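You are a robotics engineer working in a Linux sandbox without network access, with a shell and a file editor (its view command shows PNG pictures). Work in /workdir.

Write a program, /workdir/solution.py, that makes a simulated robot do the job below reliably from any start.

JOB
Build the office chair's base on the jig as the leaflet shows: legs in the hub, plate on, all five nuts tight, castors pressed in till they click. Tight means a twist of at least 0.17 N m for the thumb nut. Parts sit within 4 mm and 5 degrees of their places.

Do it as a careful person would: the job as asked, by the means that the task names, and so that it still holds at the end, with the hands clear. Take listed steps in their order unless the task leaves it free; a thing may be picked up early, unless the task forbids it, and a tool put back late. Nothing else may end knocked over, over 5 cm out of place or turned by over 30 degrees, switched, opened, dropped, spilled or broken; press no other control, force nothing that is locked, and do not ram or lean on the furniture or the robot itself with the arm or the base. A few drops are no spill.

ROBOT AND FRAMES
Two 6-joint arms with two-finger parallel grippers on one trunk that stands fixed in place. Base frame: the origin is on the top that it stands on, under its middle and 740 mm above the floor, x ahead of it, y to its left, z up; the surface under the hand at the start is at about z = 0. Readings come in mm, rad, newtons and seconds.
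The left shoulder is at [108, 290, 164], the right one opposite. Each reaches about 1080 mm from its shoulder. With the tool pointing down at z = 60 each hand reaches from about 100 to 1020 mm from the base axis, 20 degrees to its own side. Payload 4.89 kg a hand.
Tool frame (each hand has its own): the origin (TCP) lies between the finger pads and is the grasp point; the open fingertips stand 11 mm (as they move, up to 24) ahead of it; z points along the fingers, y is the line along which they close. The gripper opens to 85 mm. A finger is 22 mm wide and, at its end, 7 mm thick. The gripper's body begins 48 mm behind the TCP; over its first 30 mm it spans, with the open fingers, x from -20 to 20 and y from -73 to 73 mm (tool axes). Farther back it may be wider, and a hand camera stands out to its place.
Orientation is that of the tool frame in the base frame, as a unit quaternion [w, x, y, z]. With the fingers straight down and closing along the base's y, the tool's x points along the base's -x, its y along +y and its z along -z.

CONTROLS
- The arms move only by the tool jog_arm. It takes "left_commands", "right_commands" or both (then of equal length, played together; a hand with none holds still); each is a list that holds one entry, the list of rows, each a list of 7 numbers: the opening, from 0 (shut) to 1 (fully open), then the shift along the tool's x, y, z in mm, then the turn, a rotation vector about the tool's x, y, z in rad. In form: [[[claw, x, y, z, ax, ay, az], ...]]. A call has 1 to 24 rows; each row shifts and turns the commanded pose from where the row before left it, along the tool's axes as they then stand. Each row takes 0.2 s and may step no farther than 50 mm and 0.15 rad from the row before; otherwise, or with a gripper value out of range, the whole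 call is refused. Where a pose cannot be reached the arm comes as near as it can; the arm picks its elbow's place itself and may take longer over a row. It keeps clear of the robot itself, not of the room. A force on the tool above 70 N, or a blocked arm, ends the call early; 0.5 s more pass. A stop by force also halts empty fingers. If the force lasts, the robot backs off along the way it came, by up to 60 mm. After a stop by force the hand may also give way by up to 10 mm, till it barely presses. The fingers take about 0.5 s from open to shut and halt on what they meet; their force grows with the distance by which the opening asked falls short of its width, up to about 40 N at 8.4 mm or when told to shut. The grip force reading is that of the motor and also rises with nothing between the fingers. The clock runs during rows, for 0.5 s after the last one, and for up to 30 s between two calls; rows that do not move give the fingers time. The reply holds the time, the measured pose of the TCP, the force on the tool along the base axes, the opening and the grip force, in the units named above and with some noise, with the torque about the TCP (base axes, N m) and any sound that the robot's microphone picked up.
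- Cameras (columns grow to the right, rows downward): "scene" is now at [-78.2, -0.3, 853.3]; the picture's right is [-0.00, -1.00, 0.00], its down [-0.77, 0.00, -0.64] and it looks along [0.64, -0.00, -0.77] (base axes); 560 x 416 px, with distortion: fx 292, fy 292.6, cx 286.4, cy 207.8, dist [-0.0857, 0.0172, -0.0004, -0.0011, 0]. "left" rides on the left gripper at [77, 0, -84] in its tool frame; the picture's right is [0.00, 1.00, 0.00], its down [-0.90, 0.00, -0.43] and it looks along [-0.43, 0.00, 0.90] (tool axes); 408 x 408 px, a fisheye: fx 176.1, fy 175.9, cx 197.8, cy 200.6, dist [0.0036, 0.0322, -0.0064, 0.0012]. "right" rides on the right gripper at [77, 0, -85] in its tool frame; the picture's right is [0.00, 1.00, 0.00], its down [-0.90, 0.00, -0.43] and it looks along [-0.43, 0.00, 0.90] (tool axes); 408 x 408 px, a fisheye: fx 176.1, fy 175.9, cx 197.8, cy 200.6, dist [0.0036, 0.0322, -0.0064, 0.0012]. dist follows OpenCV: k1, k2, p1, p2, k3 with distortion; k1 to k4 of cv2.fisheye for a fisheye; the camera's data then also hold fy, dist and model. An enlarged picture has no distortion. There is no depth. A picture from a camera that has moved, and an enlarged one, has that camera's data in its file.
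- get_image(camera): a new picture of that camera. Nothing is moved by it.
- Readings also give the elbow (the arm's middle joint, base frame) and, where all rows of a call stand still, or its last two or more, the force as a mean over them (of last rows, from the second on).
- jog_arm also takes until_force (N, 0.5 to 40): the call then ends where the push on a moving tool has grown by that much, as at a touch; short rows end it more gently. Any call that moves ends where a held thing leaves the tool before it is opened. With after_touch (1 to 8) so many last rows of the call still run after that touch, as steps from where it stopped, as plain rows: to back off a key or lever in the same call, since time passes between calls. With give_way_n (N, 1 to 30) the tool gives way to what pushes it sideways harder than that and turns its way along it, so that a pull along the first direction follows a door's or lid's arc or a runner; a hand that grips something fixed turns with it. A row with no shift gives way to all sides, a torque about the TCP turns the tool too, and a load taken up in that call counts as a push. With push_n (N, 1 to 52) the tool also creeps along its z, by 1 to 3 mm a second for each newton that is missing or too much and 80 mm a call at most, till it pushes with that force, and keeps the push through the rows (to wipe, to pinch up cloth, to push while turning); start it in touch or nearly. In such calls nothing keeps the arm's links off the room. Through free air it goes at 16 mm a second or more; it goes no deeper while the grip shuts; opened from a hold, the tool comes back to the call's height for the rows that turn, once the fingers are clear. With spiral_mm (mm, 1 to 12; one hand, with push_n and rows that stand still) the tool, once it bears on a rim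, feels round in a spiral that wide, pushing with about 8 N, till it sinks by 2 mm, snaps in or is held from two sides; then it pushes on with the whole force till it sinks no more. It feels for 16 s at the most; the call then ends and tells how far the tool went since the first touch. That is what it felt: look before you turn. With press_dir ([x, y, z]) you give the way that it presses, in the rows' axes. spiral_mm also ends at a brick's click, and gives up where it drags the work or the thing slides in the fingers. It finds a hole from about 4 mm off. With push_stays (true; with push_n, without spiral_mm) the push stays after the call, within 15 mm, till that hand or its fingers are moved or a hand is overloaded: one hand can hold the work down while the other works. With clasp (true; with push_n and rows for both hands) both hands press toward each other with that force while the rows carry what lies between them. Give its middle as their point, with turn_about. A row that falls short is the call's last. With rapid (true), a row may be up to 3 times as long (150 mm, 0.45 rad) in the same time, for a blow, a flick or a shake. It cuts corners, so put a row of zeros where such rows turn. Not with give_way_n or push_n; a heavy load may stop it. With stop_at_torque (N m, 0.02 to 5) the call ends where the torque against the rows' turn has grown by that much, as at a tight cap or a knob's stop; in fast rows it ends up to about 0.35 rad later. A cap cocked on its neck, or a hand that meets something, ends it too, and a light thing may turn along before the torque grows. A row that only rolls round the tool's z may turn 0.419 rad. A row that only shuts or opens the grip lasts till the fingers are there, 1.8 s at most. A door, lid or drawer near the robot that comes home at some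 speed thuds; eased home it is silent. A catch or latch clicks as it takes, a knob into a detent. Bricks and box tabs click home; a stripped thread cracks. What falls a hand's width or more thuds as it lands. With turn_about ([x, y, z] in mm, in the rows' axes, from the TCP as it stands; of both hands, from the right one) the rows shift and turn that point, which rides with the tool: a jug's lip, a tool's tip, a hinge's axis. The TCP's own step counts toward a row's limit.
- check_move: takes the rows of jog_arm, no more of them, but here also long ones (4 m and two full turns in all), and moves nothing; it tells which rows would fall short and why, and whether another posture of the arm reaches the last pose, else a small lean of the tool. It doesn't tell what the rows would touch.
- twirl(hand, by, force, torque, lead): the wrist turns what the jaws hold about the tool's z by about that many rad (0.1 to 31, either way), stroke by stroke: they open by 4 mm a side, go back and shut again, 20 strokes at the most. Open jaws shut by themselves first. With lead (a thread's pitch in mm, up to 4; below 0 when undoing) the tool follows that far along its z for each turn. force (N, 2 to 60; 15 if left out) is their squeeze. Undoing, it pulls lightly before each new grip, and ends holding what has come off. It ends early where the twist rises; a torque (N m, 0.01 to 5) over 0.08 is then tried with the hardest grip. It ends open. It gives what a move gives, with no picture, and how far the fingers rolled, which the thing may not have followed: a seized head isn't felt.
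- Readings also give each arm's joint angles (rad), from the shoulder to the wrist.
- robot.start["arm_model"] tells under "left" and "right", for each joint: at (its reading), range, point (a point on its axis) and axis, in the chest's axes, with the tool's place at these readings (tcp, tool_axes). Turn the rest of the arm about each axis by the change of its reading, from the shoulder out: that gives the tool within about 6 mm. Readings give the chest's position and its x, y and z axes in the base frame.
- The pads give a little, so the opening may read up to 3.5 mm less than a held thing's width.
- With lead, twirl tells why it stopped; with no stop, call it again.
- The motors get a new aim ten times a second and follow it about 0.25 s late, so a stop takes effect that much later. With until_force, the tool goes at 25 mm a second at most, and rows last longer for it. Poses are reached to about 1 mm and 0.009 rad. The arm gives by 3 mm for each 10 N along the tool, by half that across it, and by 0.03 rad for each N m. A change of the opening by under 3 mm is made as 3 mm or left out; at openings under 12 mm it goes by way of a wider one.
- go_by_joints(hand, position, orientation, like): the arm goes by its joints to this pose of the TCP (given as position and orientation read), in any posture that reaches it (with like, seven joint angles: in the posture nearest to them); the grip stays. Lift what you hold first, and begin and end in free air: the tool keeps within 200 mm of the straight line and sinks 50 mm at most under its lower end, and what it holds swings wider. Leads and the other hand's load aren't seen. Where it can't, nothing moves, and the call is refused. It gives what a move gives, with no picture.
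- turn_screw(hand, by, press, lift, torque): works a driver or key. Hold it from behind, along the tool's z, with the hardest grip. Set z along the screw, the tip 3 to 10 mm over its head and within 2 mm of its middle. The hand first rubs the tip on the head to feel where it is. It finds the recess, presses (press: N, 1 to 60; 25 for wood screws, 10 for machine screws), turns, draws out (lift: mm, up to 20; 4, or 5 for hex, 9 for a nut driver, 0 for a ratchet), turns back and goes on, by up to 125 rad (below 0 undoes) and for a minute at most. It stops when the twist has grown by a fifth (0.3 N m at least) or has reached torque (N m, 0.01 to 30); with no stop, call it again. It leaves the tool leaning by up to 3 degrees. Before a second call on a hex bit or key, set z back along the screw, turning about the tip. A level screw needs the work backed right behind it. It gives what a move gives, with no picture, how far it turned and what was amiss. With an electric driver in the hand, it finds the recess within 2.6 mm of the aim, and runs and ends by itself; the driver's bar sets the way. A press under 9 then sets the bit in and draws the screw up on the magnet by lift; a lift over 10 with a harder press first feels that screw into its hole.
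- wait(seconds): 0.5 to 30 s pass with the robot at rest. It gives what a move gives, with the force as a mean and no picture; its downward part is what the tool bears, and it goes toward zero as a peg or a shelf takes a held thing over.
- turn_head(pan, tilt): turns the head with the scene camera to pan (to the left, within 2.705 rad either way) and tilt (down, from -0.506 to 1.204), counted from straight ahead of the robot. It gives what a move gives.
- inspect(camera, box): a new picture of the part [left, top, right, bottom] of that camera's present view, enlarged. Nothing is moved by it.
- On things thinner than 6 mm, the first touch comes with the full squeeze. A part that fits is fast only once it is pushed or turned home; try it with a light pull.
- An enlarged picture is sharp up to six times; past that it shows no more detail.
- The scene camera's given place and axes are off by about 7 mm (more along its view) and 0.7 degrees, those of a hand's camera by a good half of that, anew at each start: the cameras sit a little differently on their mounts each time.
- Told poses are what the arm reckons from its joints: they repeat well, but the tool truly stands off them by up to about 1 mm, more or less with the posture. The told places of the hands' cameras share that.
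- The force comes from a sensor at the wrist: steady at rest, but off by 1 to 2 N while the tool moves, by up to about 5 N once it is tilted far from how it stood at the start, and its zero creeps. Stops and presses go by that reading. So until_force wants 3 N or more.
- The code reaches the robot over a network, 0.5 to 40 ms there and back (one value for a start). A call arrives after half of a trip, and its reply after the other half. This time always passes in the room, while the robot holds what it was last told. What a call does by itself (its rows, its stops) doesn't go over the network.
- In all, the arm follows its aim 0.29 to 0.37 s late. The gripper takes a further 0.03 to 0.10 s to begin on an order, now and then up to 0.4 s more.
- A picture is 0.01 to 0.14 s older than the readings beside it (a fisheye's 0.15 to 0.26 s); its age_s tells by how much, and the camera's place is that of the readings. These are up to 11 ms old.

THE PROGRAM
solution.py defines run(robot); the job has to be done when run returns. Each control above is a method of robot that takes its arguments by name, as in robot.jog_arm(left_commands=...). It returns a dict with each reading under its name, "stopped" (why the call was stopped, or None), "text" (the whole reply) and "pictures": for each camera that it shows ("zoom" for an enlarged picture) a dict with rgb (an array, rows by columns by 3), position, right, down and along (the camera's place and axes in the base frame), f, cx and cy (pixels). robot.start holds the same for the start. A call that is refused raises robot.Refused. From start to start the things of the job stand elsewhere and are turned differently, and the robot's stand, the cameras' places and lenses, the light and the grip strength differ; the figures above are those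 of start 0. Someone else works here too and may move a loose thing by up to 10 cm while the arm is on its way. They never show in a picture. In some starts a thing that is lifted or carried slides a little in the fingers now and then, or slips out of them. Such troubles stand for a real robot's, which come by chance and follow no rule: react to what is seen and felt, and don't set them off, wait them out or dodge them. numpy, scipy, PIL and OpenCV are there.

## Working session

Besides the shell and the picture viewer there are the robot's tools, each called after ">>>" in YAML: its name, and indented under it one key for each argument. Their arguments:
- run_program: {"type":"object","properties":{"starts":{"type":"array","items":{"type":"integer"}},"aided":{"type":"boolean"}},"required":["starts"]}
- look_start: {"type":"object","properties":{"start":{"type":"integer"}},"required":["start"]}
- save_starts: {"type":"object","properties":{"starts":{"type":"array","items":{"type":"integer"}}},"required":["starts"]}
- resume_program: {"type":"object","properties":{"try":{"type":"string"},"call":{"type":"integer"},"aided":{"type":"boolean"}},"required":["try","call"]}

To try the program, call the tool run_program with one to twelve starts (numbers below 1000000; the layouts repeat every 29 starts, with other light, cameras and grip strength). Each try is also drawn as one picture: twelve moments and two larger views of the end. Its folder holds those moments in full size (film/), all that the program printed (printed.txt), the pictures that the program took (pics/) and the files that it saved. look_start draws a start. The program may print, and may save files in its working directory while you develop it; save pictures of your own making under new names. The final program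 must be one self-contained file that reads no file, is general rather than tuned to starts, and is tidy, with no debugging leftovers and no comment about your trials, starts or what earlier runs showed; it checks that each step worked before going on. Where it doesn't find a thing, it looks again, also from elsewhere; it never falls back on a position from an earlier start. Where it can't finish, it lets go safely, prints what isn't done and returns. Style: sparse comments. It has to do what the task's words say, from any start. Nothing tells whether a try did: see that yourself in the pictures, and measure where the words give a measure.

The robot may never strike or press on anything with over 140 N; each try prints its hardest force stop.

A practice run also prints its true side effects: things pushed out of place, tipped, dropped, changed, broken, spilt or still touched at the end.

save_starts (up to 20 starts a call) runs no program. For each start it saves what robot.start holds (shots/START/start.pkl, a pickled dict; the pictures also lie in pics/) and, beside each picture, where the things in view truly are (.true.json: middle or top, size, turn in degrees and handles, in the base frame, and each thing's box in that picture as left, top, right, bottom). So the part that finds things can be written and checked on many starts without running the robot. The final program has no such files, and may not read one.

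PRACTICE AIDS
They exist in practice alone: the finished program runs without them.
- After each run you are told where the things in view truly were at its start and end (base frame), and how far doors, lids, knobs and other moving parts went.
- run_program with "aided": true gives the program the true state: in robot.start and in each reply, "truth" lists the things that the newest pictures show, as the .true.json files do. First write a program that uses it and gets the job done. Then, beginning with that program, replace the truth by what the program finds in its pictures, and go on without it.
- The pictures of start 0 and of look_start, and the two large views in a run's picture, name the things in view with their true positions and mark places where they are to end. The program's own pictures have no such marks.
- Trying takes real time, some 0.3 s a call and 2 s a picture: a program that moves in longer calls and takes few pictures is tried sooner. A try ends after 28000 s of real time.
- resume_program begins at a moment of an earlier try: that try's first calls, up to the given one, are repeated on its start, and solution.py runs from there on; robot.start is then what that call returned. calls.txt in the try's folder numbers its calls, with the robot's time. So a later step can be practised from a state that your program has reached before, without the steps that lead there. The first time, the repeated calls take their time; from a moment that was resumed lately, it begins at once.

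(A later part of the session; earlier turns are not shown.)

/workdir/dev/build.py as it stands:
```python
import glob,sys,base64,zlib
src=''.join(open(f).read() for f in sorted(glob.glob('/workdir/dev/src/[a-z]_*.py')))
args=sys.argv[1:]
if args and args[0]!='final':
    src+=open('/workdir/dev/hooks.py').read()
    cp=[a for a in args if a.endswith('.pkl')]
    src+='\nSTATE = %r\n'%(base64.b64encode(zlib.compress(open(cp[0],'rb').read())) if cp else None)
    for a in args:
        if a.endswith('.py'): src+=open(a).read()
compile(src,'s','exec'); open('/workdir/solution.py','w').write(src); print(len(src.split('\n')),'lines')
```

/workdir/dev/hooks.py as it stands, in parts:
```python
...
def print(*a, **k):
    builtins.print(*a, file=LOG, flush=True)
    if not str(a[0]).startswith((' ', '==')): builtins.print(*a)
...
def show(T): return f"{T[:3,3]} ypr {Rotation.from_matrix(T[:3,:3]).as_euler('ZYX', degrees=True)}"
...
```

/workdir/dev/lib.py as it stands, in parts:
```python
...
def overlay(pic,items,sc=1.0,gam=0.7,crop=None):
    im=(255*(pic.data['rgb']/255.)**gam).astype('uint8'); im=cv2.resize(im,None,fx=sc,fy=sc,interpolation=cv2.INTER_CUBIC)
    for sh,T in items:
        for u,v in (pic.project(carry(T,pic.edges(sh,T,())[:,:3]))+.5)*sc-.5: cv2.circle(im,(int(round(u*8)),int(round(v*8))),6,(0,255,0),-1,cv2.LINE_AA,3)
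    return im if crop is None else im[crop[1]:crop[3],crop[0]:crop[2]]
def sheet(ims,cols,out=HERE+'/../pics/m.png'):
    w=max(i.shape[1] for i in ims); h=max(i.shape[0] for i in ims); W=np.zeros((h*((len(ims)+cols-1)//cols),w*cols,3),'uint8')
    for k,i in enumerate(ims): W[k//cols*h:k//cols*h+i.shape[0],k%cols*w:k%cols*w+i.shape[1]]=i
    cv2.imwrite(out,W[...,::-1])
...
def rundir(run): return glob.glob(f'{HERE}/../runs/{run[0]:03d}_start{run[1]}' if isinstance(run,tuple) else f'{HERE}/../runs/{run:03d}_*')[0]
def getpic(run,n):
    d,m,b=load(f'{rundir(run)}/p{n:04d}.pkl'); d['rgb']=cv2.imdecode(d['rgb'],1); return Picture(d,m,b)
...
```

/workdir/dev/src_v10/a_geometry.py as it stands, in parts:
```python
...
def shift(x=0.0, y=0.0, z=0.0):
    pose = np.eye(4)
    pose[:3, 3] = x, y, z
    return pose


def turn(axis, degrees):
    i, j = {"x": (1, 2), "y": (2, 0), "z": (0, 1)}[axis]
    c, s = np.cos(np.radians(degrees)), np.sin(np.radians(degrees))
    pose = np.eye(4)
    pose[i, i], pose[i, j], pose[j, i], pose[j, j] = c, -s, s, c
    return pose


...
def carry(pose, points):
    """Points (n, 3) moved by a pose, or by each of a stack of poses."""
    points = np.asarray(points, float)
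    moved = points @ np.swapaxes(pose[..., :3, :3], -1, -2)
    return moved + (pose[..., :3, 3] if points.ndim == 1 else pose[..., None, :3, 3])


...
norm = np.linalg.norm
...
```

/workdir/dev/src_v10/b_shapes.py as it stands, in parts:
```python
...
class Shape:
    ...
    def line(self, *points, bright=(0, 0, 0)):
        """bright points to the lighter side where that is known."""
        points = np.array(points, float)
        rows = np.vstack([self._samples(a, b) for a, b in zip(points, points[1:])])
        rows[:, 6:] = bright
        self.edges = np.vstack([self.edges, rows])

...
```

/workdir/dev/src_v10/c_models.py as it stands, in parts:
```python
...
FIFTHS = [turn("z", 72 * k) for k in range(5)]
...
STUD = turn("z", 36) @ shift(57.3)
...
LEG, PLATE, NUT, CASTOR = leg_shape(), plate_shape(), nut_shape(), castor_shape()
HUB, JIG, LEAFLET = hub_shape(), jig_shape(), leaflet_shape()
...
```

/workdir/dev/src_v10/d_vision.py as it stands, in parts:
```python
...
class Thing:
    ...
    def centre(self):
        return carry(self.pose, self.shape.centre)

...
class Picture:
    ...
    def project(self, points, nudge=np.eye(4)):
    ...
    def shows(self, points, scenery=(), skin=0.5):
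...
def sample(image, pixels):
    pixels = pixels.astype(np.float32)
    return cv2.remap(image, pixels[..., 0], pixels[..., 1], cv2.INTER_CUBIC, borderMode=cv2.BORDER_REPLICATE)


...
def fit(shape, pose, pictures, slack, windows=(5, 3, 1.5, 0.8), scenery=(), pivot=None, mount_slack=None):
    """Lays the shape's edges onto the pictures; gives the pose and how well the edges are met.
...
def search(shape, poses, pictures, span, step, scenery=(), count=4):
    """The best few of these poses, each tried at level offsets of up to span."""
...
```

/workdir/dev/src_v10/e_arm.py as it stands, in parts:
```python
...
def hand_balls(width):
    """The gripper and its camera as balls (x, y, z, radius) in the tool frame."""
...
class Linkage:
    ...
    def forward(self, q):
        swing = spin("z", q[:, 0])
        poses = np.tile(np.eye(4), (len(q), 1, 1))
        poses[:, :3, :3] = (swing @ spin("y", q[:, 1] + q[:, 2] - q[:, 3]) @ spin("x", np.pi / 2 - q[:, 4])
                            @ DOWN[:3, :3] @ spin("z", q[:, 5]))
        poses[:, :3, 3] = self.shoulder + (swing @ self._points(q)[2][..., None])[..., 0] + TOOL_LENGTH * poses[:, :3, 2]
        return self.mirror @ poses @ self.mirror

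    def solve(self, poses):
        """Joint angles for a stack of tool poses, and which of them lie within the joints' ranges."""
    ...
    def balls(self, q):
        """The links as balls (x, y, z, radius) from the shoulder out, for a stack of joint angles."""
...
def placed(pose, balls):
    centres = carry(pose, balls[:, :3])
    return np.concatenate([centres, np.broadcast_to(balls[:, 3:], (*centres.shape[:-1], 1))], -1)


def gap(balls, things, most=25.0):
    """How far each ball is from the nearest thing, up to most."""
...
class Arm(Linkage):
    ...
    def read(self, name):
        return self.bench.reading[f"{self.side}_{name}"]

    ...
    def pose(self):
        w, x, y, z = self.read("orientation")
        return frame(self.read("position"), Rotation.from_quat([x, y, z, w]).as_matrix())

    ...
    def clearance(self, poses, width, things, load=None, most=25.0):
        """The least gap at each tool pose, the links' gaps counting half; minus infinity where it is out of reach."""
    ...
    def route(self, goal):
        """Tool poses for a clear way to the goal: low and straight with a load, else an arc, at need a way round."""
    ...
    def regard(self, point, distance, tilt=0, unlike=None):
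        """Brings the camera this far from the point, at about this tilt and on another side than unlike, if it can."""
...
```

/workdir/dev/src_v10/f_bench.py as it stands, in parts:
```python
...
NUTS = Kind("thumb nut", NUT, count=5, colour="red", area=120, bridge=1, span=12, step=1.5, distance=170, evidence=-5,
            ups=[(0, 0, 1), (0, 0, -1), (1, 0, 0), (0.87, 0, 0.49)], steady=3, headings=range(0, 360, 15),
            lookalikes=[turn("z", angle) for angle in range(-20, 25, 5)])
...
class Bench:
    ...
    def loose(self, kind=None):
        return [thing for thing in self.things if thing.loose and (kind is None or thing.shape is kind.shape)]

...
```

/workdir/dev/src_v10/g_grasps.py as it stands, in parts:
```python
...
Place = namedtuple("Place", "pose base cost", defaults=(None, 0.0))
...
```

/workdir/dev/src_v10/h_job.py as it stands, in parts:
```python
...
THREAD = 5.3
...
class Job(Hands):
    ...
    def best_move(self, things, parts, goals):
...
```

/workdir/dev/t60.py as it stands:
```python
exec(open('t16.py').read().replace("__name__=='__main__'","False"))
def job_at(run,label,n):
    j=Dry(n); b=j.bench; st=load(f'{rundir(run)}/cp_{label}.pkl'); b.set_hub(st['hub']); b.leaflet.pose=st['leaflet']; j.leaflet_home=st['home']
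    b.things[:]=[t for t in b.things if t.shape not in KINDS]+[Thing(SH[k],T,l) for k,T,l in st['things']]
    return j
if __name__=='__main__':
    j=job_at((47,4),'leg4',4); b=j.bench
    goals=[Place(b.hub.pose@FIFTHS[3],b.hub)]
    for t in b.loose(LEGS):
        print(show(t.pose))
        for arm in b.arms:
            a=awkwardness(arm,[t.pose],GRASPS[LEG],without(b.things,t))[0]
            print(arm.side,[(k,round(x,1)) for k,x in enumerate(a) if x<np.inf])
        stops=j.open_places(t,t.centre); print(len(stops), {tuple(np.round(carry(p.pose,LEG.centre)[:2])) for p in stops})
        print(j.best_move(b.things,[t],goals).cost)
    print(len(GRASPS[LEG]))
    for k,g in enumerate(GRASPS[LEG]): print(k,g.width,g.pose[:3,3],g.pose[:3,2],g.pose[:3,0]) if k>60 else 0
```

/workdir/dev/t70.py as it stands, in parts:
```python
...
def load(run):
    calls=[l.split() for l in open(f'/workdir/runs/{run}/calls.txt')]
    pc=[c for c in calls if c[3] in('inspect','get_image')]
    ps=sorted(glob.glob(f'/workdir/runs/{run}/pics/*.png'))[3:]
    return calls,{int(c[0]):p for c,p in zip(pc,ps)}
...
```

```bash
cd /workdir/dev; cat t16.py; cat lib.py | head -60
```

```text
# offline dry run of the planner on true layouts
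exec(open('lib.py').read().replace('__file__','"lib.py"'))
print({name(Thing(s,None)):len(g) for s,g in GRASPS.items()})
SEED=int(os.environ.get('SEED',0))
class Dry(Job):
    def __init__(s,n):
        Job.__init__(s,FakeRobot(n)); s.bench=true_bench(n); s.leaflet_home=s.bench.leaflet.pose; s.steps.pop(0); s.log=[]; r=np.random.default_rng(n+SEED)
        for t in s.bench.loose(CASTORS):
            if abs(t.pose[2,1])>.9 and r.random()<.5: t.pose=t.pose@shift(*CASTOR.centre)@turn('x',180)@shift(*-CASTOR.centre)
    def study(s,arm,thing):
        return True
    def take(s,arm,thing,grasp):
        arm.load,arm.hold,arm.grasp=thing,inv(grasp.pose),grasp; arm.let_go=lambda: setattr(arm,'load',None); s.log.append(f'{arm.side[0].upper()}{name(thing)[:2]}{s.move.cost:.0f}')
    def lift(s,arm): pass
    def swivel(s,arm,place):
        arm.aim=arm.load.pose@inv(arm.hold); arm.jog=lambda *a,**k: None; arm.bench.reading[arm.side+'_gripper_width']=arm.grasp.width
        r=Job.swivel(s,arm,place)
        if r: arm.load.pose=place.pose; s.log[-1]+='~'
        return r
    def set_down(s,arm,place): arm.load.pose=place.pose; s.log[-1]+='>table'
    def insert(s,arm,place):
        if place.cost: s.log[-1]+={-2:'>own',2:'>OTHER',40:'(SWIVEL)'}[place.cost]
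        arm.load.pose=place.pose
    def start_thread(s,arm,place): arm.load.pose=place.pose
    def press_home(s,arm): return True
    def straighten(s,*a): pass
    def glance(s,arm,thing,slack=None): return True
    def tighten(s,nut,seat):
        g=[g for g in GRASPS[NUT] if lean(g.pose)>179 and g.cost<1]
        c=min(awkwardness(a,NUT,[nut.pose],g,without(s.bench.things,nut)).min() for a in s.bench.arms)
        if c>2: s.log.append(f'twirl{c:.0f}')
    def slide_leaflet(s,goal):
        b=s.bench; c=s.leaflet_move(goal)
        if c.cost==np.inf: raise Trouble("leaflet out of reach")
        s.log.append(f"LEAF{(goal-s.leaflet_home)[0,3]:.0f},{(goal-s.leaflet_home)[1,3]:.0f}[{c.arm.side[0]}{c.cost:.0f}]"); b.leaflet.pose=goal
    def old(s,goal):
        b=s.bench; c=plan(b.arms,b.things,[b.leaflet],[Place(goal)],[],Counter())
        s.log.append(f'LEAF{(goal-s.leaflet_home)[0,3]:.0f},{(goal-s.leaflet_home)[1,3]:.0f}[{c.arm.side[0]}{c.cost:.0f}]'); b.leaflet.pose=goal
    def recover(s): pass
    def drag(s,arm,tool,step): s.log.append(f'DRAG{norm(step):.0f}t{180-lean(tool):.0f}')
ATTEMPTS=1
if __name__=='__main__':
  for n in map(int,sys.argv[1:]) if sys.argv[1:] else range(18):
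    j=Dry(n); t0=time.time()
    for st in j.steps:
        ok=j.attempt(*st); j.log.append('|')
        if not ok: break
    j.move_leaflet(j.leaflet_home) if apart(j.leaflet_home,j.bench.leaflet.pose)[0]>15 else 0
    print(n,true_hub(n)[:2],' '.join(j.log),f'{time.time()-t0:.0f}s',flush=True)
import glob,pickle,sys,time,os
HERE=os.path.dirname(os.path.abspath(__file__))
exec(compile(''.join(open(f).read() for f in sorted(glob.glob(HERE+'/src/[a-z]_*.py'))),'allsrc','exec'))
np.set_printoptions(precision=2,suppress=True,linewidth=190)
sys.path.insert(0,HERE+'/..')
def load(f): return pickle.load(open(f,'rb'))
def overlay(pic,items,sc=1.0,gam=0.7,crop=None):
    im=(255*(pic.data['rgb']/255.)**gam).astype('uint8'); im=cv2.resize(im,None,fx=sc,fy=sc,interpolation=cv2.INTER_CUBIC)
    for sh,T in items:
        for u,v in (pic.project(carry(T,pic.edges(sh,T,())[:,:3]))+.5)*sc-.5: cv2.circle(im,(int(round(u*8)),int(round(v*8))),6,(0,255,0),-1,cv2.LINE_AA,3)
    return im if crop is None else im[crop[1]:crop[3],crop[0]:crop[2]]
def sheet(ims,cols,out=HERE+'/../pics/m.png'):
    w=max(i.shape[1] for i in ims); h=max(i.shape[0] for i in ims); W=np.zeros((h*((len(ims)+cols-1)//cols),w*cols,3),'uint8')
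    for k,i in enumerate(ims): W[k//cols*h:k//cols*h+i.shape[0],k%cols*w:k%cols*w+i.shape[1]]=i
    cv2.imwrite(out,W[...,::-1])
def told(s,h):
    q=s[h+'_orientation']; return frame(s[h+'_position'],Rotation.from_quat([*q[1:],q[0]]).as_matrix())
def jq(s,h): return np.delete(s[h+'_joint angles'],2)[None]
def robot_balls(s):
    out=[]
    for h in('left','right'):
        b=hand_balls(s[h+'_gripper_width']); out+=[Linkage(h).balls(jq(s,h))[0],np.c_[carry(told(s,h),b[:,:3]),b[:,3]]]
    return np.vstack(out)
def true_things(n):
    import json; out={}
    for c in ('scene','left','right'):
        for t in json.load(open(f'{HERE}/../shots/{n}/pics/000_{c}.true.json'))['things']: out[(t['name'],tuple(t['centre']))]=t
    return [out[k] for k in sorted(out)]
def true_hub(n):
    L=[t['centre'] for t in true_things(n) if t['name']=='base leg']; return np.array([min(l[0] for l in L)+195,L[0][1]+401,62])
class FakeRobot:
    def __init__(s,n): s.start=load(f'{HERE}/../shots/{n}/start.pkl')
def rundir(run): return glob.glob(f'{HERE}/../runs/{run[0]:03d}_start{run[1]}' if isinstance(run,tuple) else f'{HERE}/../runs/{run:03d}_*')[0]
def getpic(run,n):
    d,m,b=load(f'{rundir(run)}/p{n:04d}.pkl'); d['rgb']=cv2.imdecode(d['rgb'],1); return Picture(d,m,b)
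SH={'leg':LEG,'plate':PLATE,'nut':NUT,'castor':CASTOR}
def bench_at(run,name,n=0):
    st=load(f'{rundir(run)}/cp_{name}.pkl'); b=Bench(FakeRobot(n)); b.set_hub(st['hub']); b.leaflet.pose=st['leaflet']
    b.things+=[Thing(SH[k],T,l) for k,T,l in st['things']]; return b
def show(T): return f"{T[:3,3]} ypr {Rotation.from_matrix(T[:3,:3]).as_euler('ZYX', degrees=True)}"
def maskim(b,p):
    cells,seen,col=b.patches(p); im=255*(sample(p.data['rgb'],p.project(cells))/255)**.7*np.where(seen,1,.4)[...,None]
    for k,c in((NUTS,(255,0,255)),(PLATES,(255,255,0)),(CASTORS,(0,255,255))): im[col[k]]=im[col[k]]*.6+np.array(c)*.4
    return im.astype('uint8')[::-1,::-1]
def true_bench(n):
    b=Bench(FakeRobot(n)); b.set_hub(shift(*true_hub(n))); b.leaflet.pose=load(HERE+'/leaflets.pkl')[n]
    for t in true_things(n):
        c=shift(*t['centre'])@turn('z',t['yaw'])
        if 'leg' in t['name']: sh,T=LEG,shift(t['centre'][0],t['centre'][1]-151,53.3)@turn('z',90)@turn('y',9.7)
        elif 'plate' in t['name']: sh,T=PLATE,c@turn('z',-18)@shift(z=-8.5)
        elif 'nut' in t['name']: sh,T=NUT,c@shift(z=-10.5)
        else: sh=CASTOR; T=c@(turn('x',90) if t['tilt']>60 else turn('y',t['tilt']))@shift(*-CASTOR.centre)
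        b.things.append(Thing(sh,T,True))
    return b
def nm(t): return KINDS[t.shape].name if t.shape in KINDS else {ROOM:'room',JIG:'jig',HUB:'hub',LEAFLET:'leaflet',MAST:'mast'}[t.shape]
def why(arm,shape,poses,things,top=3):
    out=[]
    for P in poses:
      for g in GRASPS[shape]:
        T=P@g.pose
```

```bash
cd /workdir/dev; cat > t71.py <<'E'
exec(open('t60.py').read().replace("__name__=='__main__':\n    j=job_at","False:\n    j=job_at"))
run=(51,119); j=job_at(run,'thumbnut2',3); b=j.bench; st=load(f'{rundir(run)}/cp_thumbnut2.pkl')
for a,(claw,aim,_,_) in zip(b.arms,st['arms']):
    a.aim,a.claw=aim,claw; print(a.side,show(aim),claw,a.solve(aim[None]), a.clearance(aim[None],85,b.things))
a=b.left
goals=[Place(b.hub.pose@FIFTHS[2]@STUD@shift(z=3+THREAD)@turn('z',x),Thing(PLATE,b.hub.pose)) for x in range(0,360,15)]
m=j.best_move(b.things,b.loose(NUTS),goals); print(m.arm.side,m.thing.centre,m.cost)
b.reading=dict(b.reading); b.reading['left_gripper_width']=85
def trav(goal):
    print('goal',show(goal),a.solve(goal[None]),a.clearance(goal[None],85,b.things))
    try: print(len(a.route(goal)))
    except Trouble as e: print(e)
    trav.goal=goal
a.travel=trav
a.regard(m.thing.centre,170)
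pickle.dump(trav.goal,open('/tmp/goal.pkl','wb'))
for t in b.things:
    q=a.solve(a.aim[None])[0]; g1=gap(a.balls(q)[0],[t]).min(); g2=gap(placed(a.aim,hand_balls(85)),[t]).min()
    if min(g1,g2)<24: print(nm(t),t.centre,g1,g2)
E
python3 t71.py 2>&1 | tail -12; awk '/== thumb nut 1/,/thumb nut 2: /' ../runs/051_start119/log.txt | grep -E "take|start_thread" | cut -c1-220
```

```text
{'leg': 90, 'clamp plate': 180, 'thumb nut': 240, 'castor': 366, 'leaflet': 54}
left [407.32 303.54 388.78] ypr [-177.19   -0.06  179.94] 1.0 (array([[-0.05, -0.35,  1.75,  1.4 ,  1.57, -0.  ]]), array([ True])) [10.79]
right [ 407.27 -303.64  387.13] ypr [177.31  -0.   179.89] 0.4235294117647059 (array([[-0.05, -0.35,  1.75,  1.4 ,  1.57, -0.01]]), array([ True])) [25.]
left [440.59 571.89  10.03] 0.9945425508870531
goal [426.26 663.23  78.53] ypr [ -90.99  -10.55 -169.27] (array([[-1.04,  0.06,  2.27,  2.26,  1.32,  0.52]]), array([ True])) [12.72]
the left arm has no clear way
  take #225 left thumb nut at [360.7 328.4   8.9] cost 1.1 w 24 g [ 2.8 -6.9 35.4] ypr [-67.5  20.  180. ] to seat [710.8  79.3  70.3] ypr [-113.9    0.     0. ]
  start_thread #230 
```

```bash
cd /workdir/runs; python3 - <<'E'
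import glob,re,numpy as np
R=[]
for f in sorted(glob.glob('04[68]*/log.txt')+glob.glob('05*/log.txt')):
    t=open(f).read()
    for blk in re.split(r'\n(?=  take #)',t):
        h=blk.split('\n')[0]
        if ' castor at' in h and 'insert #' in blk:
            for m in re.finditer(r"fitted castor \[\d+\] \[[^\]]*\] \S+ \S+ \| est-true \[([^\]]*)\][^\n]*\n    hover leg \[\d+\] \[([^\]]*)\] (\S+) (\S+) \| est-true \[([^\]]*)\][^\n]*\n([^\n]*)\n([^\n]*)",blk):
                c,s,l=(np.array(m[k].split(),float)[:2] for k in (1,2,5))
                R.append((float(m[3]),float(m[4]),np.linalg.norm(l-c),np.linalg.norm(l-s-c),'spiral' in m[7]))
R=np.array(R)
for lo,hi in ((-1e9,0),(0,5),(5,10),(10,15),(15,25),(25,40),(40,1e9)):
    k=(R[:,1]>lo)&(R[:,1]<=hi); print(lo,hi,k.sum(),'with fit %.2f without %.2f spiral %.2f'%tuple(R[k,2:].mean(0)))
E
```

```text
-1000000000.0 0 5 with fit 4.03 without 4.12 spiral 1.00
0 5 3 with fit 1.81 without 2.40 spiral 1.00
5 10 13 with fit 1.49 without 1.79 spiral 0.54
10 15 15 with fit 1.43 without 2.15 spiral 0.60
15 25 53 with fit 1.05 without 1.68 spiral 0.19
25 40 74 with fit 1.16 without 1.64 spiral 0.15
40 1000000000.0 54 with fit 1.12 without 1.69 spiral 0.15
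```

```bash
cd /workdir/dev; cat >> t71.py <<'E'
s,e=a.solve(np.array([a.aim,trav.goal]))[0]
for up in (0,.18,.5):
    r=np.array([0,-1,0,-1,0,0])*up
    q=np.vstack([np.linspace(s,s+r,4),np.linspace(s+r,e+r,12),np.linspace(e+r,e,4)]); P=a.forward(q)
    print(up,a.clearance(P,85,b.things).round(0))
    for t in b.things:
        c=a.clearance(P,85,[t]); 
        if (c<a.clearance(P,85,[])-1).any(): print('   ',nm(t),t.centre.round(),c.min().round())
print(a.clearance(P,85,[]).round(), b.leaflet.pose[:3,3])
E
python3 t71.py 2>&1 | tail -14 | cut -c1-200; grep -n "ROOM\b\|MAST\b\|PARKED" src/c_models.py | cut -c1-260
```

```text
{'leg': 90, 'clamp plate': 180, 'thumb nut': 240, 'castor': 366, 'leaflet': 54}
left [407.32 303.54 388.78] ypr [-177.19   -0.06  179.94] 1.0 (array([[-0.05, -0.35,  1.75,  1.4 ,  1.57, -0.  ]]), array([ True])) [10.79]
right [ 407.27 -303.64  387.13] ypr [177.31  -0.   179.89] 0.4235294117647059 (array([[-0.05, -0.35,  1.75,  1.4 ,  1.57, -0.01]]), array([ True])) [25.]
left [440.59 571.89  10.03] 0.9945425508870531
goal [426.26 663.23  78.53] ypr [ -90.99  -10.55 -169.27] (array([[-1.04,  0.06,  2.27,  2.26,  1.32,  0.52]]), array([ True])) [12.72]
the left arm has no clear way
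0 [11. 11. 11. 11. 11.  6.  1. -1. -3. -2. -1.  1.  3.  6.  9. 13. 13. 13. 13. 13.]
    leaflet [278.  52. 131.] -3.0
0.18 [11. 11. 11. 11. 11.  6.  1. -1. -3. -2. -1.  1.  3.  6.  9. 13. 13. 13. 13. 13.]
    leaflet [278.  52. 131.] -3.0
0.5 [11. 11. 11. 11. 11.  6.  1. -1. -3. -2. -1.  1.  3.  3.  5.  8.  8. 13. 13. 13.]
    leaflet [278.  52. 131.] -3.0
    mast [-70.   0. 475.] 12.0
[25. 25. 25. 25. 25. 25. 25. 25. 25. 25. 25. 25. 25. 25. 25. 25. 25. 25. 25. 25.] [366.55  84.69  -0.26]
132:ROOM = Shape().solid(box([-2000, 2000], [-2000, 2000], [-100, 0])).solid(box([-2000, 2000], [-900, -630], [0, 2000]))
133:MAST = Shape().solid(box([-160, 20], [-60, 60], [0, 950]))
134:PARKED = Shape().solid(box([270, 510], [-480, -235], [365, 700])).solid(box([-180, 165], [-510, -175], [0, 700]))
```

```bash
cd /workdir/dev; grep -E "make_room|slide_leaflet|find_leaflet|^==" ../runs/051_start119/log.txt | cut -c1-170 | head -24; grep -n -A12 "def leaflet_shape" src/c_models.py | cut -c1-220; python3 - <<'E'
import pickle,numpy as np
np.set_printoptions(precision=1,suppress=True)
L=pickle.load(open('/workdir/dev/leaflets.pkl','rb'))
print(L[3][:3,3])
E
```

```text
== finding the jig call 0 t=0.0 real 0 missing [5, 1, 5, 5]
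    find_leaflet leaflet [0, 0, 0] [-2.4  3.6 -0.  -0.1  0.2 -0.4] 0.33 -39 [381.   75.9  -0.3] ypr [14.3  0.2 -0.1]
    find_leaflet leaflet [0, 0, 0] [-6.3 -2.2  0.   0.1  0.   1.5] 0.17 -82 [397.2  53.9  -0. ] ypr [1.2 0.  0.1]
    find_leaflet leaflet [3, 6] [-2.5 -2.3  0.  -0.   0.1  0.5] 0.23 -29 [368.2  84.3  -0.1] ypr [20.8  0.1 -0. ]
    find_leaflet leaflet [3, 6] [-5.7 -6.3 -0.1 -0.  -0.1 -0.8] 0.16 -39 [375.8  68.4   0. ] ypr [13.5 -0.1 -0. ]
    find_leaflet leaflet [44, 47] [-1.6  1.2 -0.  -0.   0.2 -0.4] 0.24 -32 [366.6  84.7  -0.3] ypr [20.4  0.2 -0. ]
    find_leaflet leaflet [44, 47] [-1.6  1.2 -0.  -0.   0.2 -0.4] 0.24 -32 [366.6  84.7  -0.3] ypr [20.4  0.2 -0. ]
== leg 1 call 83 t=176.0 real 382 missing [0, 0, 0, 0]
== leg 2 call 103 t=233.7 real 486 missing [0, 0, 0, 0]
== leg 3 call 123 t=283.9 real 576 missing [0, 0, 0, 0]
== leg 4 call 143 t=333.2 real 659 missing [0, 0, 0, 0]
== leg 5 call 161 t=379.9 real 746 missing [0, 0, 0, 0]
== clamp plate call 196 t=472.1 real 893 missing [0, 0, 0, 0]
== thumb nut 1 call 219 t=539.5 real 967 missing [0, 0, 0, 0]
== thumb nut 2 call 267 t=757.5 real 1110 missing [0, 0, 0, 0]
== thumb nut 3 call 268 t=762.6 real 1147 missing [0, 0, 0, 0]
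== thumb nut 4 call 268 t=762.6 real 1182 missing [0, 0, 0, 0]
== thumb nut 5 call 268 t=762.6 real 1218 missing [0, 0, 0, 0]
== thumb nut 2 call 268 t=762.6 real 1258 missing [0, 0, 0, 0]
== thumb nut 3 call 268 t=762.6 real 1291 missing [0, 0, 0, 0]
== thumb nut 4 call 268 t=762.6 real 1327 missing [0, 0, 0, 0]
== thumb nut 5 call 268 t=762.6 real 1361 missing [0, 0, 0, 0]
== thumb nut 2 call 268 t=762.6 real 1402 missing [0, 0, 0, 0]
== thumb nut 3 call 268 t=762.6 real 1437 missing [0, 0, 0, 0]
117:def leaflet_shape():
118-    """The leaflet on its stand, from the middle of its lower edge."""
119-    shape = Shape(14)
120-    shape.solid(np.vstack([box([0, -3], [-210, 210], [4]), box([-151, -154], [-210, 210], [263])]))
121-    shape.solid(box([-190, 0], [-210, 210], [0, 4]))
122-    shape.line((0, -210, 4), (-151, -210, 263), (-151, 210, 263), (0, 210, 4), (0, -210, 4))
123-    shape.line((-20, -210, 4), (-190, -210, 4), (-190, 210, 4), (-20, 210, 4))
124-    for side in (-131, 131):
125-        shape.solid(np.vstack([box([-180, 0], [side - 1, side + 1], [4]), box([-122], [side - 1, side + 1], [205])]))
126-        shape.line((-40, side + np.sign(side), 4), (-180, side + np.sign(side), 4))
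127-    return shape
128-
129-
[387.9  71.4  -0.7]
```

```bash
cd /workdir/runs; python3 - <<'E'
import glob,re,numpy as np,pickle
rows={}
for f in sorted(glob.glob('04[5-8]*/log.txt')+glob.glob('05*/log.txt')):
    t=open(f).read().split('== leg')[0]; s=int(re.search(r'start(\d+)',f)[1])
    m=re.findall(r"find_leaflet leaflet \[.*?\] \[.*?\] (\S+) (\S+) \[(.*?)\] ypr \[ *(\S+)",t)
    if len(m)<2: continue
    b=max(m[-2:],key=lambda x:float(x[1])); p=np.array(b[2].split(),float)
    rows.setdefault(s%29,[]).append(f"{s}:{p[0]:.0f},{p[1]:.0f},{float(b[3]):.0f}({b[0][1:]})")
for k in sorted(rows): print(k,' '.join(rows[k]))
E
cd ../dev; python3 - <<'E' 2>&1 | tail -3
exec(open('lib.py').read().replace('__file__','"lib.py"'))
T=shift(366.6,84.7,0)@turn('z',20.4); R=load('leaflets.pkl')[3]; print(show(R))
sheet([overlay(getpic((51,119),n),[(LEAFLET,P)],1.5,1.0) for P in (T,R) for n in (44,47)],2)
E
```

```text
0 29:395,65,-5(.79) 0:394,65,-4(.87) 29:395,65,-4(.77) 116:395,66,-4(.58)
1 30:343,-141,-0(.83) 1:342,-141,-0(.72) 30:342,-141,-0(.85) 117:342,-143,-0(.68)
2 31:392,6,-0(.77) 2:390,4,-0(.74) 31:391,6,-0(.74) 118:391,5,-0(.77)
3 32:386,69,16(.84) 3:385,71,16(.71) 119:367,85,20(.24)
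4 4:455,2,3(.66) 4:455,2,3(.77) 33:454,2,3(.61) 120:455,1,3(.82)
5 34:392,-55,0(.74) 5:392,-55,0(.82) 34:392,-55,0(.74) 121:392,-56,0(.72)
6 6:511,-34,-2(.82) 35:510,-34,-2(.79) 6:511,-34,-2(.79) 6:511,-34,-2(.79) 122:511,-33,-2(.72)
7 7:520,-7,-4(.83) 7:520,-7,-4(.79) 36:519,-5,-4(.65) 123:519,-5,-4(.58)
8 37:391,-55,-0(.76) 66:392,-56,-0(.81) 8:393,-55,-0(.72) 124:391,-56,-0(.52)
9 9:482,28,7(.74) 9:481,28,7(.70) 38:481,27,7(.74) 125:481,28,7(.61)
10 39:410,115,-1(.74) 10:411,114,-1(.74) 126:410,116,-1(.73)
11 40:392,45,0(.68) 11:392,45,0(.82) 40:393,45,0(.66) 127:393,44,0(.79)
12 12:491,-150,-1(.62) 12:492,-148,-0(.69) 41:491,-148,-0(.71)
13 13:368,-133,-7(.70) 42:371,-132,-7(.68)
14 43:400,33,-1(.80)
15 44:359,-35,-1(.85) 44:359,-35,-0(.73) 73:358,-35,-1(.72)
16 45:392,-6,0(.82) 45:392,-5,0(.68)
17 17:436,8,6(.68) 46:436,9,6(.72)
18 18:341,-106,-0(.65) 76:341,-106,-0(.70)
19 48:494,62,-3(.54)
20 20:406,5,-3(.75)
21 50:350,36,2(.81)
22 51:527,38,-1(.76)
24 24:411,-99,-1(.74) 82:409,-97,-1(.62)
25 54:529,-40,-2(.90)
26 26:378,-58,-4(.61)
27 27:360,-41,-0(.83)
28 57:352,6,1(.87)
[387.89  71.45  -0.69] ypr [15.81  0.4  -0.13]
```

View /workdir/pics/m.png

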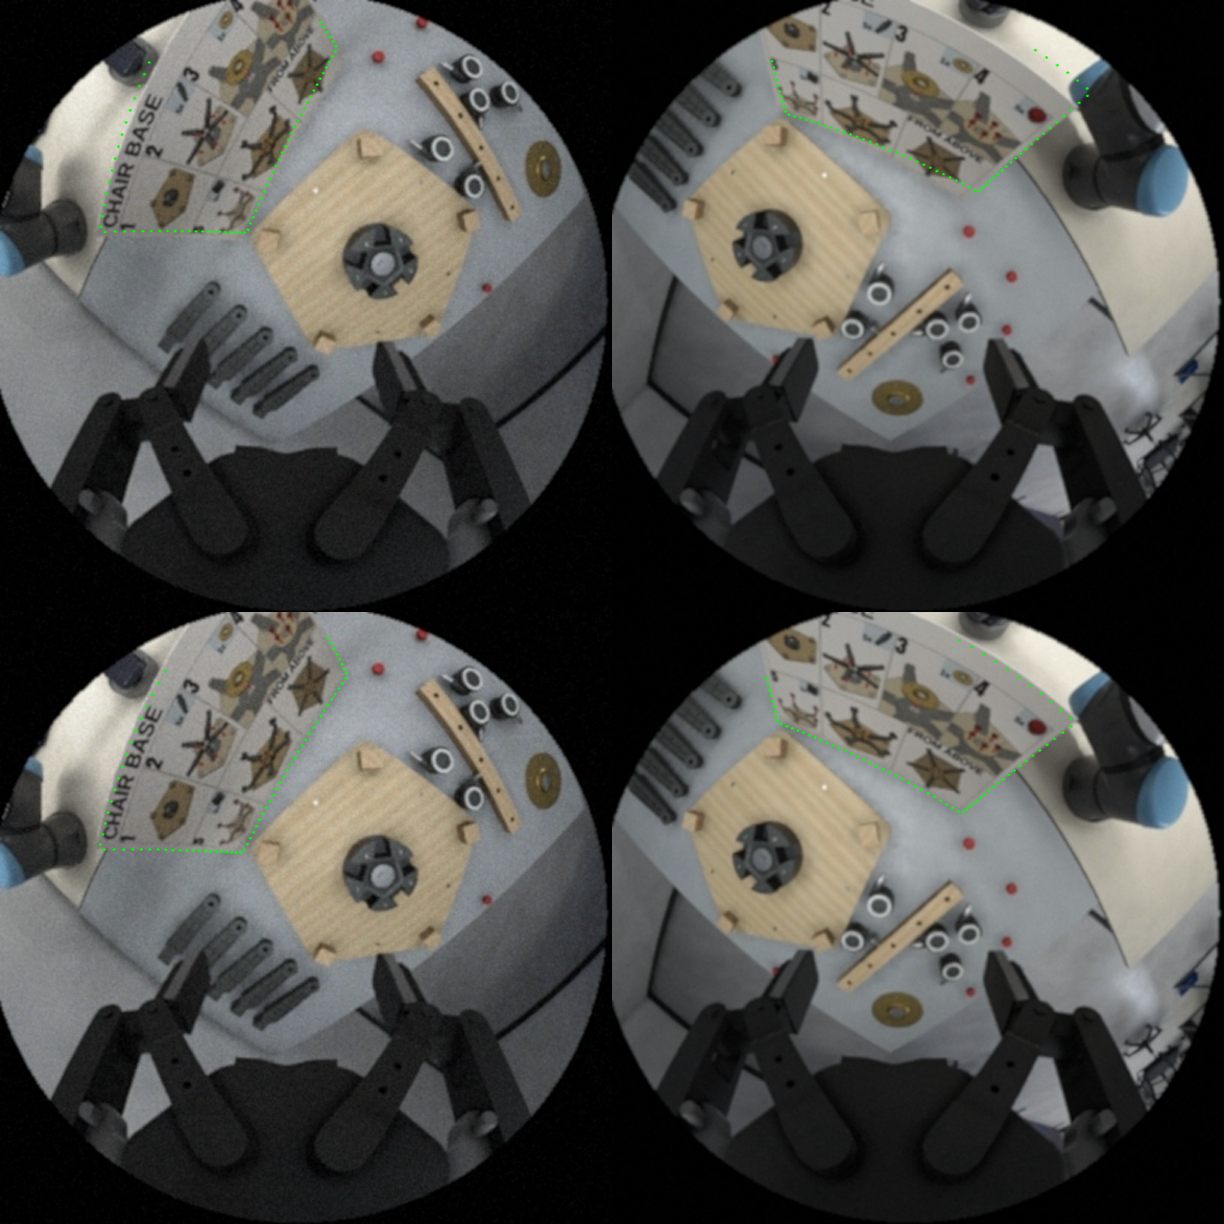

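```bash
cd /workdir/dev; grep -n -A42 "^def search" src/d_vision.py | cut -c1-200; cat > t72.py <<'E'
exec(open('lib.py').read().replace('__file__','"lib.py"'))
R=load('leaflets.pkl')[3]
for ns in ((44,47),(3,6)):
    P=[getpic((51,119),n) for n in ns]
    r=fit(LEAFLET,R,P,(10,10,.1,.1,.1,2),(14,10,7)); print('ref',show(r.pose),r.share,r.evidence)
    ex=shift(366.6,84.7)@turn('z',20.4); t0=time.time()
    for pose in search(LEAFLET,[ex@turn('z',a) for a in range(-24,25,3)],P,200,10,count=8):
        r=fit(LEAFLET,pose,P,(10,10,.1,.1,.1,2),(14,10,7)); print(show(pose),'->',show(r.pose),round(r.share,2),round(r.evidence))
    print(time.time()-t0)
E
python3 t72.py
```

```text
167:def search(shape, poses, pictures, span, step, scenery=(), count=4):
168-    """The best few of these poses, each tried at level offsets of up to span."""
169-    ticks = np.arange(-span, span + step / 2, step)
170-    offsets = box(ticks, ticks, [0])
171-    scores, counts = np.zeros((len(poses), len(offsets))), np.zeros((len(poses), len(offsets)))
172-    ways = circle((0, 0, 0), "z", 1, np.arange(16) * 22.5)[1][:, :2].astype(np.float32)
173-    for picture in pictures:
174-        reach = max(1, round(0.7 * step * picture.scale(carry(poses[0], shape.centre))))
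175-        image, noise = picture.smooth(max(1, reach // 3))
176-        slope = np.stack([cv2.Sobel(image.sum(2), cv2.CV_32F, *order) for order in ((1, 0), (0, 1))], -1) * max(1, reach // 3) / 7
177-        size = norm(slope, axis=2, keepdims=True) + 1e-6
178-        answer = np.sqrt(((size - 2 * noise - 0.005) / 0.1).clip(0, 1)) * (slope @ ways.T / size).clip(0) ** 8
179-        answer = cv2.dilate(answer, cv2.getStructuringElement(cv2.MORPH_ELLIPSE, (2 * reach + 1,) * 2))
180-        answer = np.dstack([answer, np.maximum(answer, np.roll(answer, 8, axis=2))]) - 0.7 * answer.mean(2, keepdims=True)
181-        for k, pose in enumerate(poses):
182-            rows = picture.edges(shape, pose, scenery) if span < shape.radius / 2 else shape.outline(carry(inv(pose), picture.eye))
183-            rows = rows[::1 + len(rows) // 150]
184-            _, across, sided = picture.trace(rows, pose)
185-            pixels = picture.project(carry(pose, rows[:, :3]) + offsets[:, None]).round()
186-            inside = picture.frames(pixels)
187-            u, v = np.moveaxis((pixels * inside[..., None]).astype(int), -1, 0)
188-            scores[k] += (answer[v, u, np.argmax(across @ ways.T, axis=1) + 16 * ~sided] * inside).sum(1)
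189-            counts[k] += inside.sum(1)
190-    scores /= counts + 0.2 * counts.max() + 1
191-    best = []
192-    for index in np.argsort(-scores, axis=None)[:400]:
193-        k, j = divmod(index, len(offsets))
194-        pose = shift(*offsets[j]) @ poses[k]
195-        if len(best) < count and all(norm(carry(pose, shape.corners) - carry(other, shape.corners), axis=1).max() > 3 * step
196-                                     for other in best):
197-            best.append(pose)
198-    return best
ref [383.74  70.19  -0.81] ypr [15.85  0.48 -0.21] 0.3558797538280487 -15.195804950759712
[376.6  74.7   0. ] ypr [17.4  0.   0. ] -> [370.73  81.26  -0.33] ypr [19.02  0.18  0.06] 0.28 -29
[276.6  64.7   0. ] ypr [14.4  0.   0. ] -> [276.18  63.32  -0.01] ypr [14.67 -0.   -0.01] 0.25 -21
[366.6  84.7   0. ] ypr [23.4  0.   0. ] -> [363.6   84.7   -0.18] ypr [22.79  0.09  0.06] 0.24 -29
[266.6  84.7   0. ] ypr [23.4  0.   0. ] -> [269.82  91.02   0.02] ypr [22.91 -0.02 -0.08] 0.28 -19
[226.6  84.7   0. ] ypr [20.4  0.   0. ] -> [226.93  85.82  -0.03] ypr [20.85  0.02  0.01] 0.31 -13
[306.6  94.7   0. ] ypr [23.4  0.   0. ] -> [308.98  92.21   0.01] ypr [23.59 -0.01 -0.07] 0.28 -21
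[246.6  74.7   0. ] ypr [26.4  0.   0. ] -> [250.41  72.66  -0.06] ypr [25.54  0.03  0.12] 0.34 -13
[296.6  54.7   0. ] ypr [11.4  0.   0. ] -> [294.32  57.57  -0.03] ypr [12.23  0.01  0.01] 0.24 -24
0.8755466938018799
ref [381.52  69.45  -0.99] ypr [15.93  0.56 -0.01] 0.2899947166442871 -25.902957546166412
[376.6  84.7   0. ] ypr [20.4  0.   0. ] -> [369.79  87.65  -0.22] ypr [21.49  0.11  0.04] 0.24 -29
[276.6  74.7   0. ] ypr [14.4  0.   0. ] -> [276.26  74.35  -0.01] ypr [15.01  0.01  0.04] 0.38 -8
[226.6  84.7   0. ] ypr [20.4  0.   0. ] -> [226.81  89.54   0.01] ypr [22.11  0.    0.01] 0.36 -9
[246.6  54.7   0. ] ypr [5.4 0.  0. ] -> [245.54  60.81  -0.  ] ypr [ 7.84 -0.01 -0.  ] 0.32 -13
[266.6  84.7   0. ] ypr [20.4  0.   0. ] -> [261.28  84.56  -0.02] ypr [19.5   0.02 -0.09] 0.3 -16
[276.6  44.7   0. ] ypr [2.4 0.  0. ] -> [273.78  44.11   0.01] ypr [ 1.34 -0.01  0.01] 0.28 -17
[306.6  74.7   0. ] ypr [17.4  0.   0. ] -> [301.47  76.86  -0.2 ] ypr [17.    0.12  0.06] 0.32 -17
[216.6 254.7   0. ] ypr [8.4 0.  0. ] -> [215.41 255.22  -0.  ] ypr [ 8.63  0.   -0.02] 0.25 -19
0.8008079528808594
```

```bash
cd /workdir/dev; cat > t73.py <<'E'
exec(open('lib.py').read().replace('__file__','"lib.py"'))
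import re
def cases():
    for f in sorted(glob.glob('../runs/04[5-8]*/log.txt')+glob.glob('../runs/05*/log.txt')):
        t=open(f).read().split('== leg')[0]; s=int(re.search(r'start(\d+)',f)[1]); run=(int(f[8:11]),s)
        m=re.findall(r"find_leaflet leaflet \[(.*?)\] \[.*?\] (\S+) (\S+) \[(.*?)\] ypr \[ *(\S+)",t)
        if len(m)<6: continue
        b=max(m[-2:],key=lambda x:float(x[2])); p=np.array(b[3].split(),float)
        T=shift(*p[:2])@turn('z',float(b[4]))
        if s==119: T=shift(385,70)@turn('z',15.9)
        yield run,[[int(x) for x in m[k][0].split(',')] for k in (2,4)],T
def rect(p,T,step=1.5):
    v,u=np.meshgrid(np.arange(300,0,-step),np.arange(-210,210,step),indexing='ij')
    pts=carry(T,np.stack([-v*151/299.8,u,4+v*259/299.8],-1).reshape(-1,3))
    return sample(p.data['rgb'],p.project(pts).reshape(*u.shape,2)), p.shows(pts,[]).reshape(u.shape)
if __name__=='__main__':
    C=list(cases()); ims=[]
    for run,ns,T in C[::7][:8]+C[-9:-8]:
        a=[rect(getpic(run,n),T) for n in ns[1]]
        im=sum(x*m[...,None] for x,m in a)/np.maximum(1,sum(m[...,None]*1 for x,m in a)); ims.append((im/im.max()*255).astype('uint8'))
    sheet(ims,3); print(len(C))
E
python3 t73.py
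```

```text
72
```

View /workdir/pics/m.png

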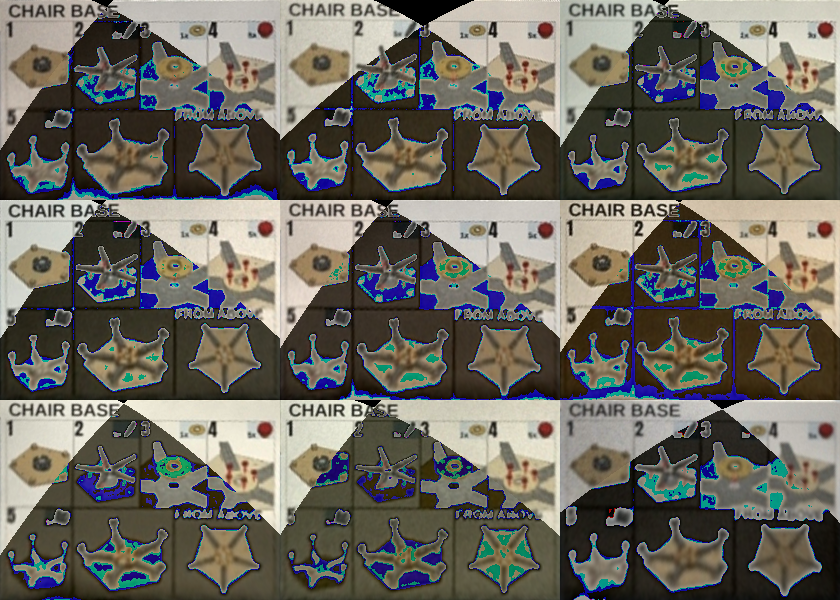

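```bash
cd /workdir/dev; sed -n '/^class Shape/,/^class Thing/p' src/b_shapes.py | grep -n -A14 -E "def (line|outline|edge|face|add)" | cut -c1-190 | head -60; python3 - <<'E'
exec(open('t73.py').read().replace("__name__=='__main__'","False"))
S=W=0
for run,ns,T in list(cases())[::2]:
    for n in ns[1]:
        x,m=rect(getpic(run,n),T,0.5); x=x.astype(float); x/=np.percentile(x[m],85,axis=0); S=S+x*m[...,None]; W=W+m[...,None]
im=(np.clip(S/np.maximum(W,1),0,1.1)*230).astype('uint8').copy()
for u in range(-200,201,50): cv2.line(im,(2*(u+210),0),(2*(u+210),600),(0,160,255),1); cv2.putText(im,str(u),(2*(u+210)+2,595),0,.4,(0,0,255))
for v in range(50,300,50): cv2.line(im,(0,600-2*v),(840,600-2*v),(0,160,255),1); cv2.putText(im,str(v),(2,598-2*v),0,.4,(0,0,255))
sheet([im],1)
E
```

```text
22:    def line(self, *points, bright=(0, 0, 0)):
23-        """bright points to the lighter side where that is known."""
24-        points = np.array(points, float)
25-        rows = np.vstack([self._samples(a, b) for a, b in zip(points, points[1:])])
26-        rows[:, 6:] = bright
27-        self.edges = np.vstack([self.edges, rows])
28-
29-    def ring(self, centre, axis, radius, span=(0, 360), bright=0):
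30-        """bright is 1 where the outside is known to be the lighter side, -1 for the inside."""
31-        turns = (span[1] - span[0]) / 360
32-        count = round(turns * max(12, 2 * np.pi * radius / self.spacing))
33-        points, outward = circle(centre, axis, radius, span[0] + 360 * turns * (np.arange(count) + 0.5) / count)
34-        tangents = np.cross(np.eye(3)["xyz".index(axis)], outward)
35-        self.edges = np.vstack([self.edges, np.c_[points, tangents, bright * outward]])
36-
--
57:    def outline(self, eye):
58-        """Rows of point, tangent and lighter side for the edges seen from eye, in the shape's frame."""
59-        rows = [self.edges]
60-        for samples, radius, arc in self.tubes:
61-            sight = eye - samples[0, :3]
62-            sight -= samples[0, 3:6] * (sight @ samples[0, 3:6])
63-            cosine = min(radius / max(norm(sight), 1e-6), 1.0)
64-            for side in (-1, 1):
65-                offset = cosine * unit(sight) + side * np.sqrt(1 - cosine ** 2) * np.cross(samples[0, 3:6], unit(sight))
66-                if offset @ arc >= arc @ arc:
67-                    rows.append(samples + np.r_[radius * offset, np.zeros(6)])
68-        rows = np.vstack(rows)
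69-        return rows[~self.hides(rows[:, :3], eye)]
70-
71-    def distance(self, points, reach):
```

View /workdir/pics/m.png

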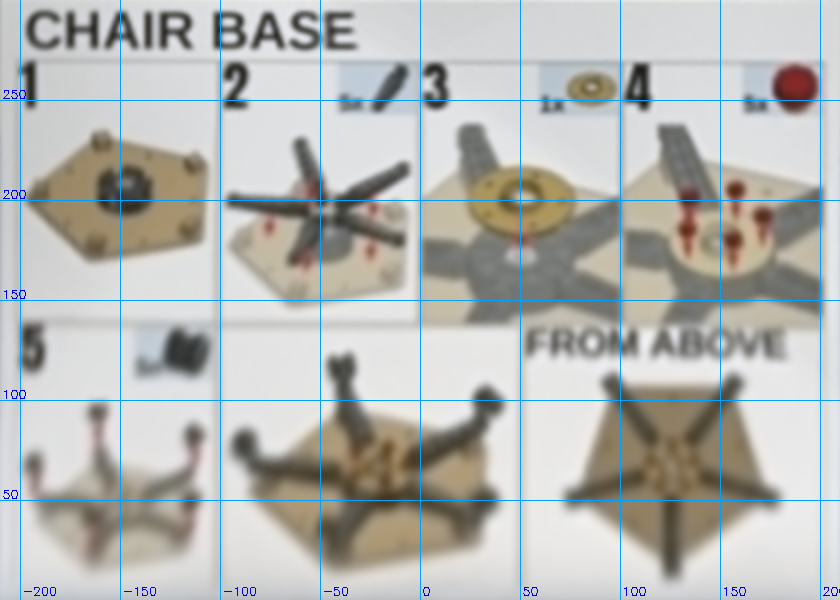

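```bash
cd /workdir/dev && python3 build.py final && diff -q final_v10.py ../solution.py; wc -l ../solution.py src/*.py; diff -rq src src_v10
```

```text
1895 lines
  1894 ../solution.py
    81 src/a_geometry.py
   103 src/b_shapes.py
   134 src/c_models.py
   198 src/d_vision.py
   311 src/e_arm.py
   261 src/f_bench.py
   149 src/g_grasps.py
   657 src/h_job.py
  3788 total
```

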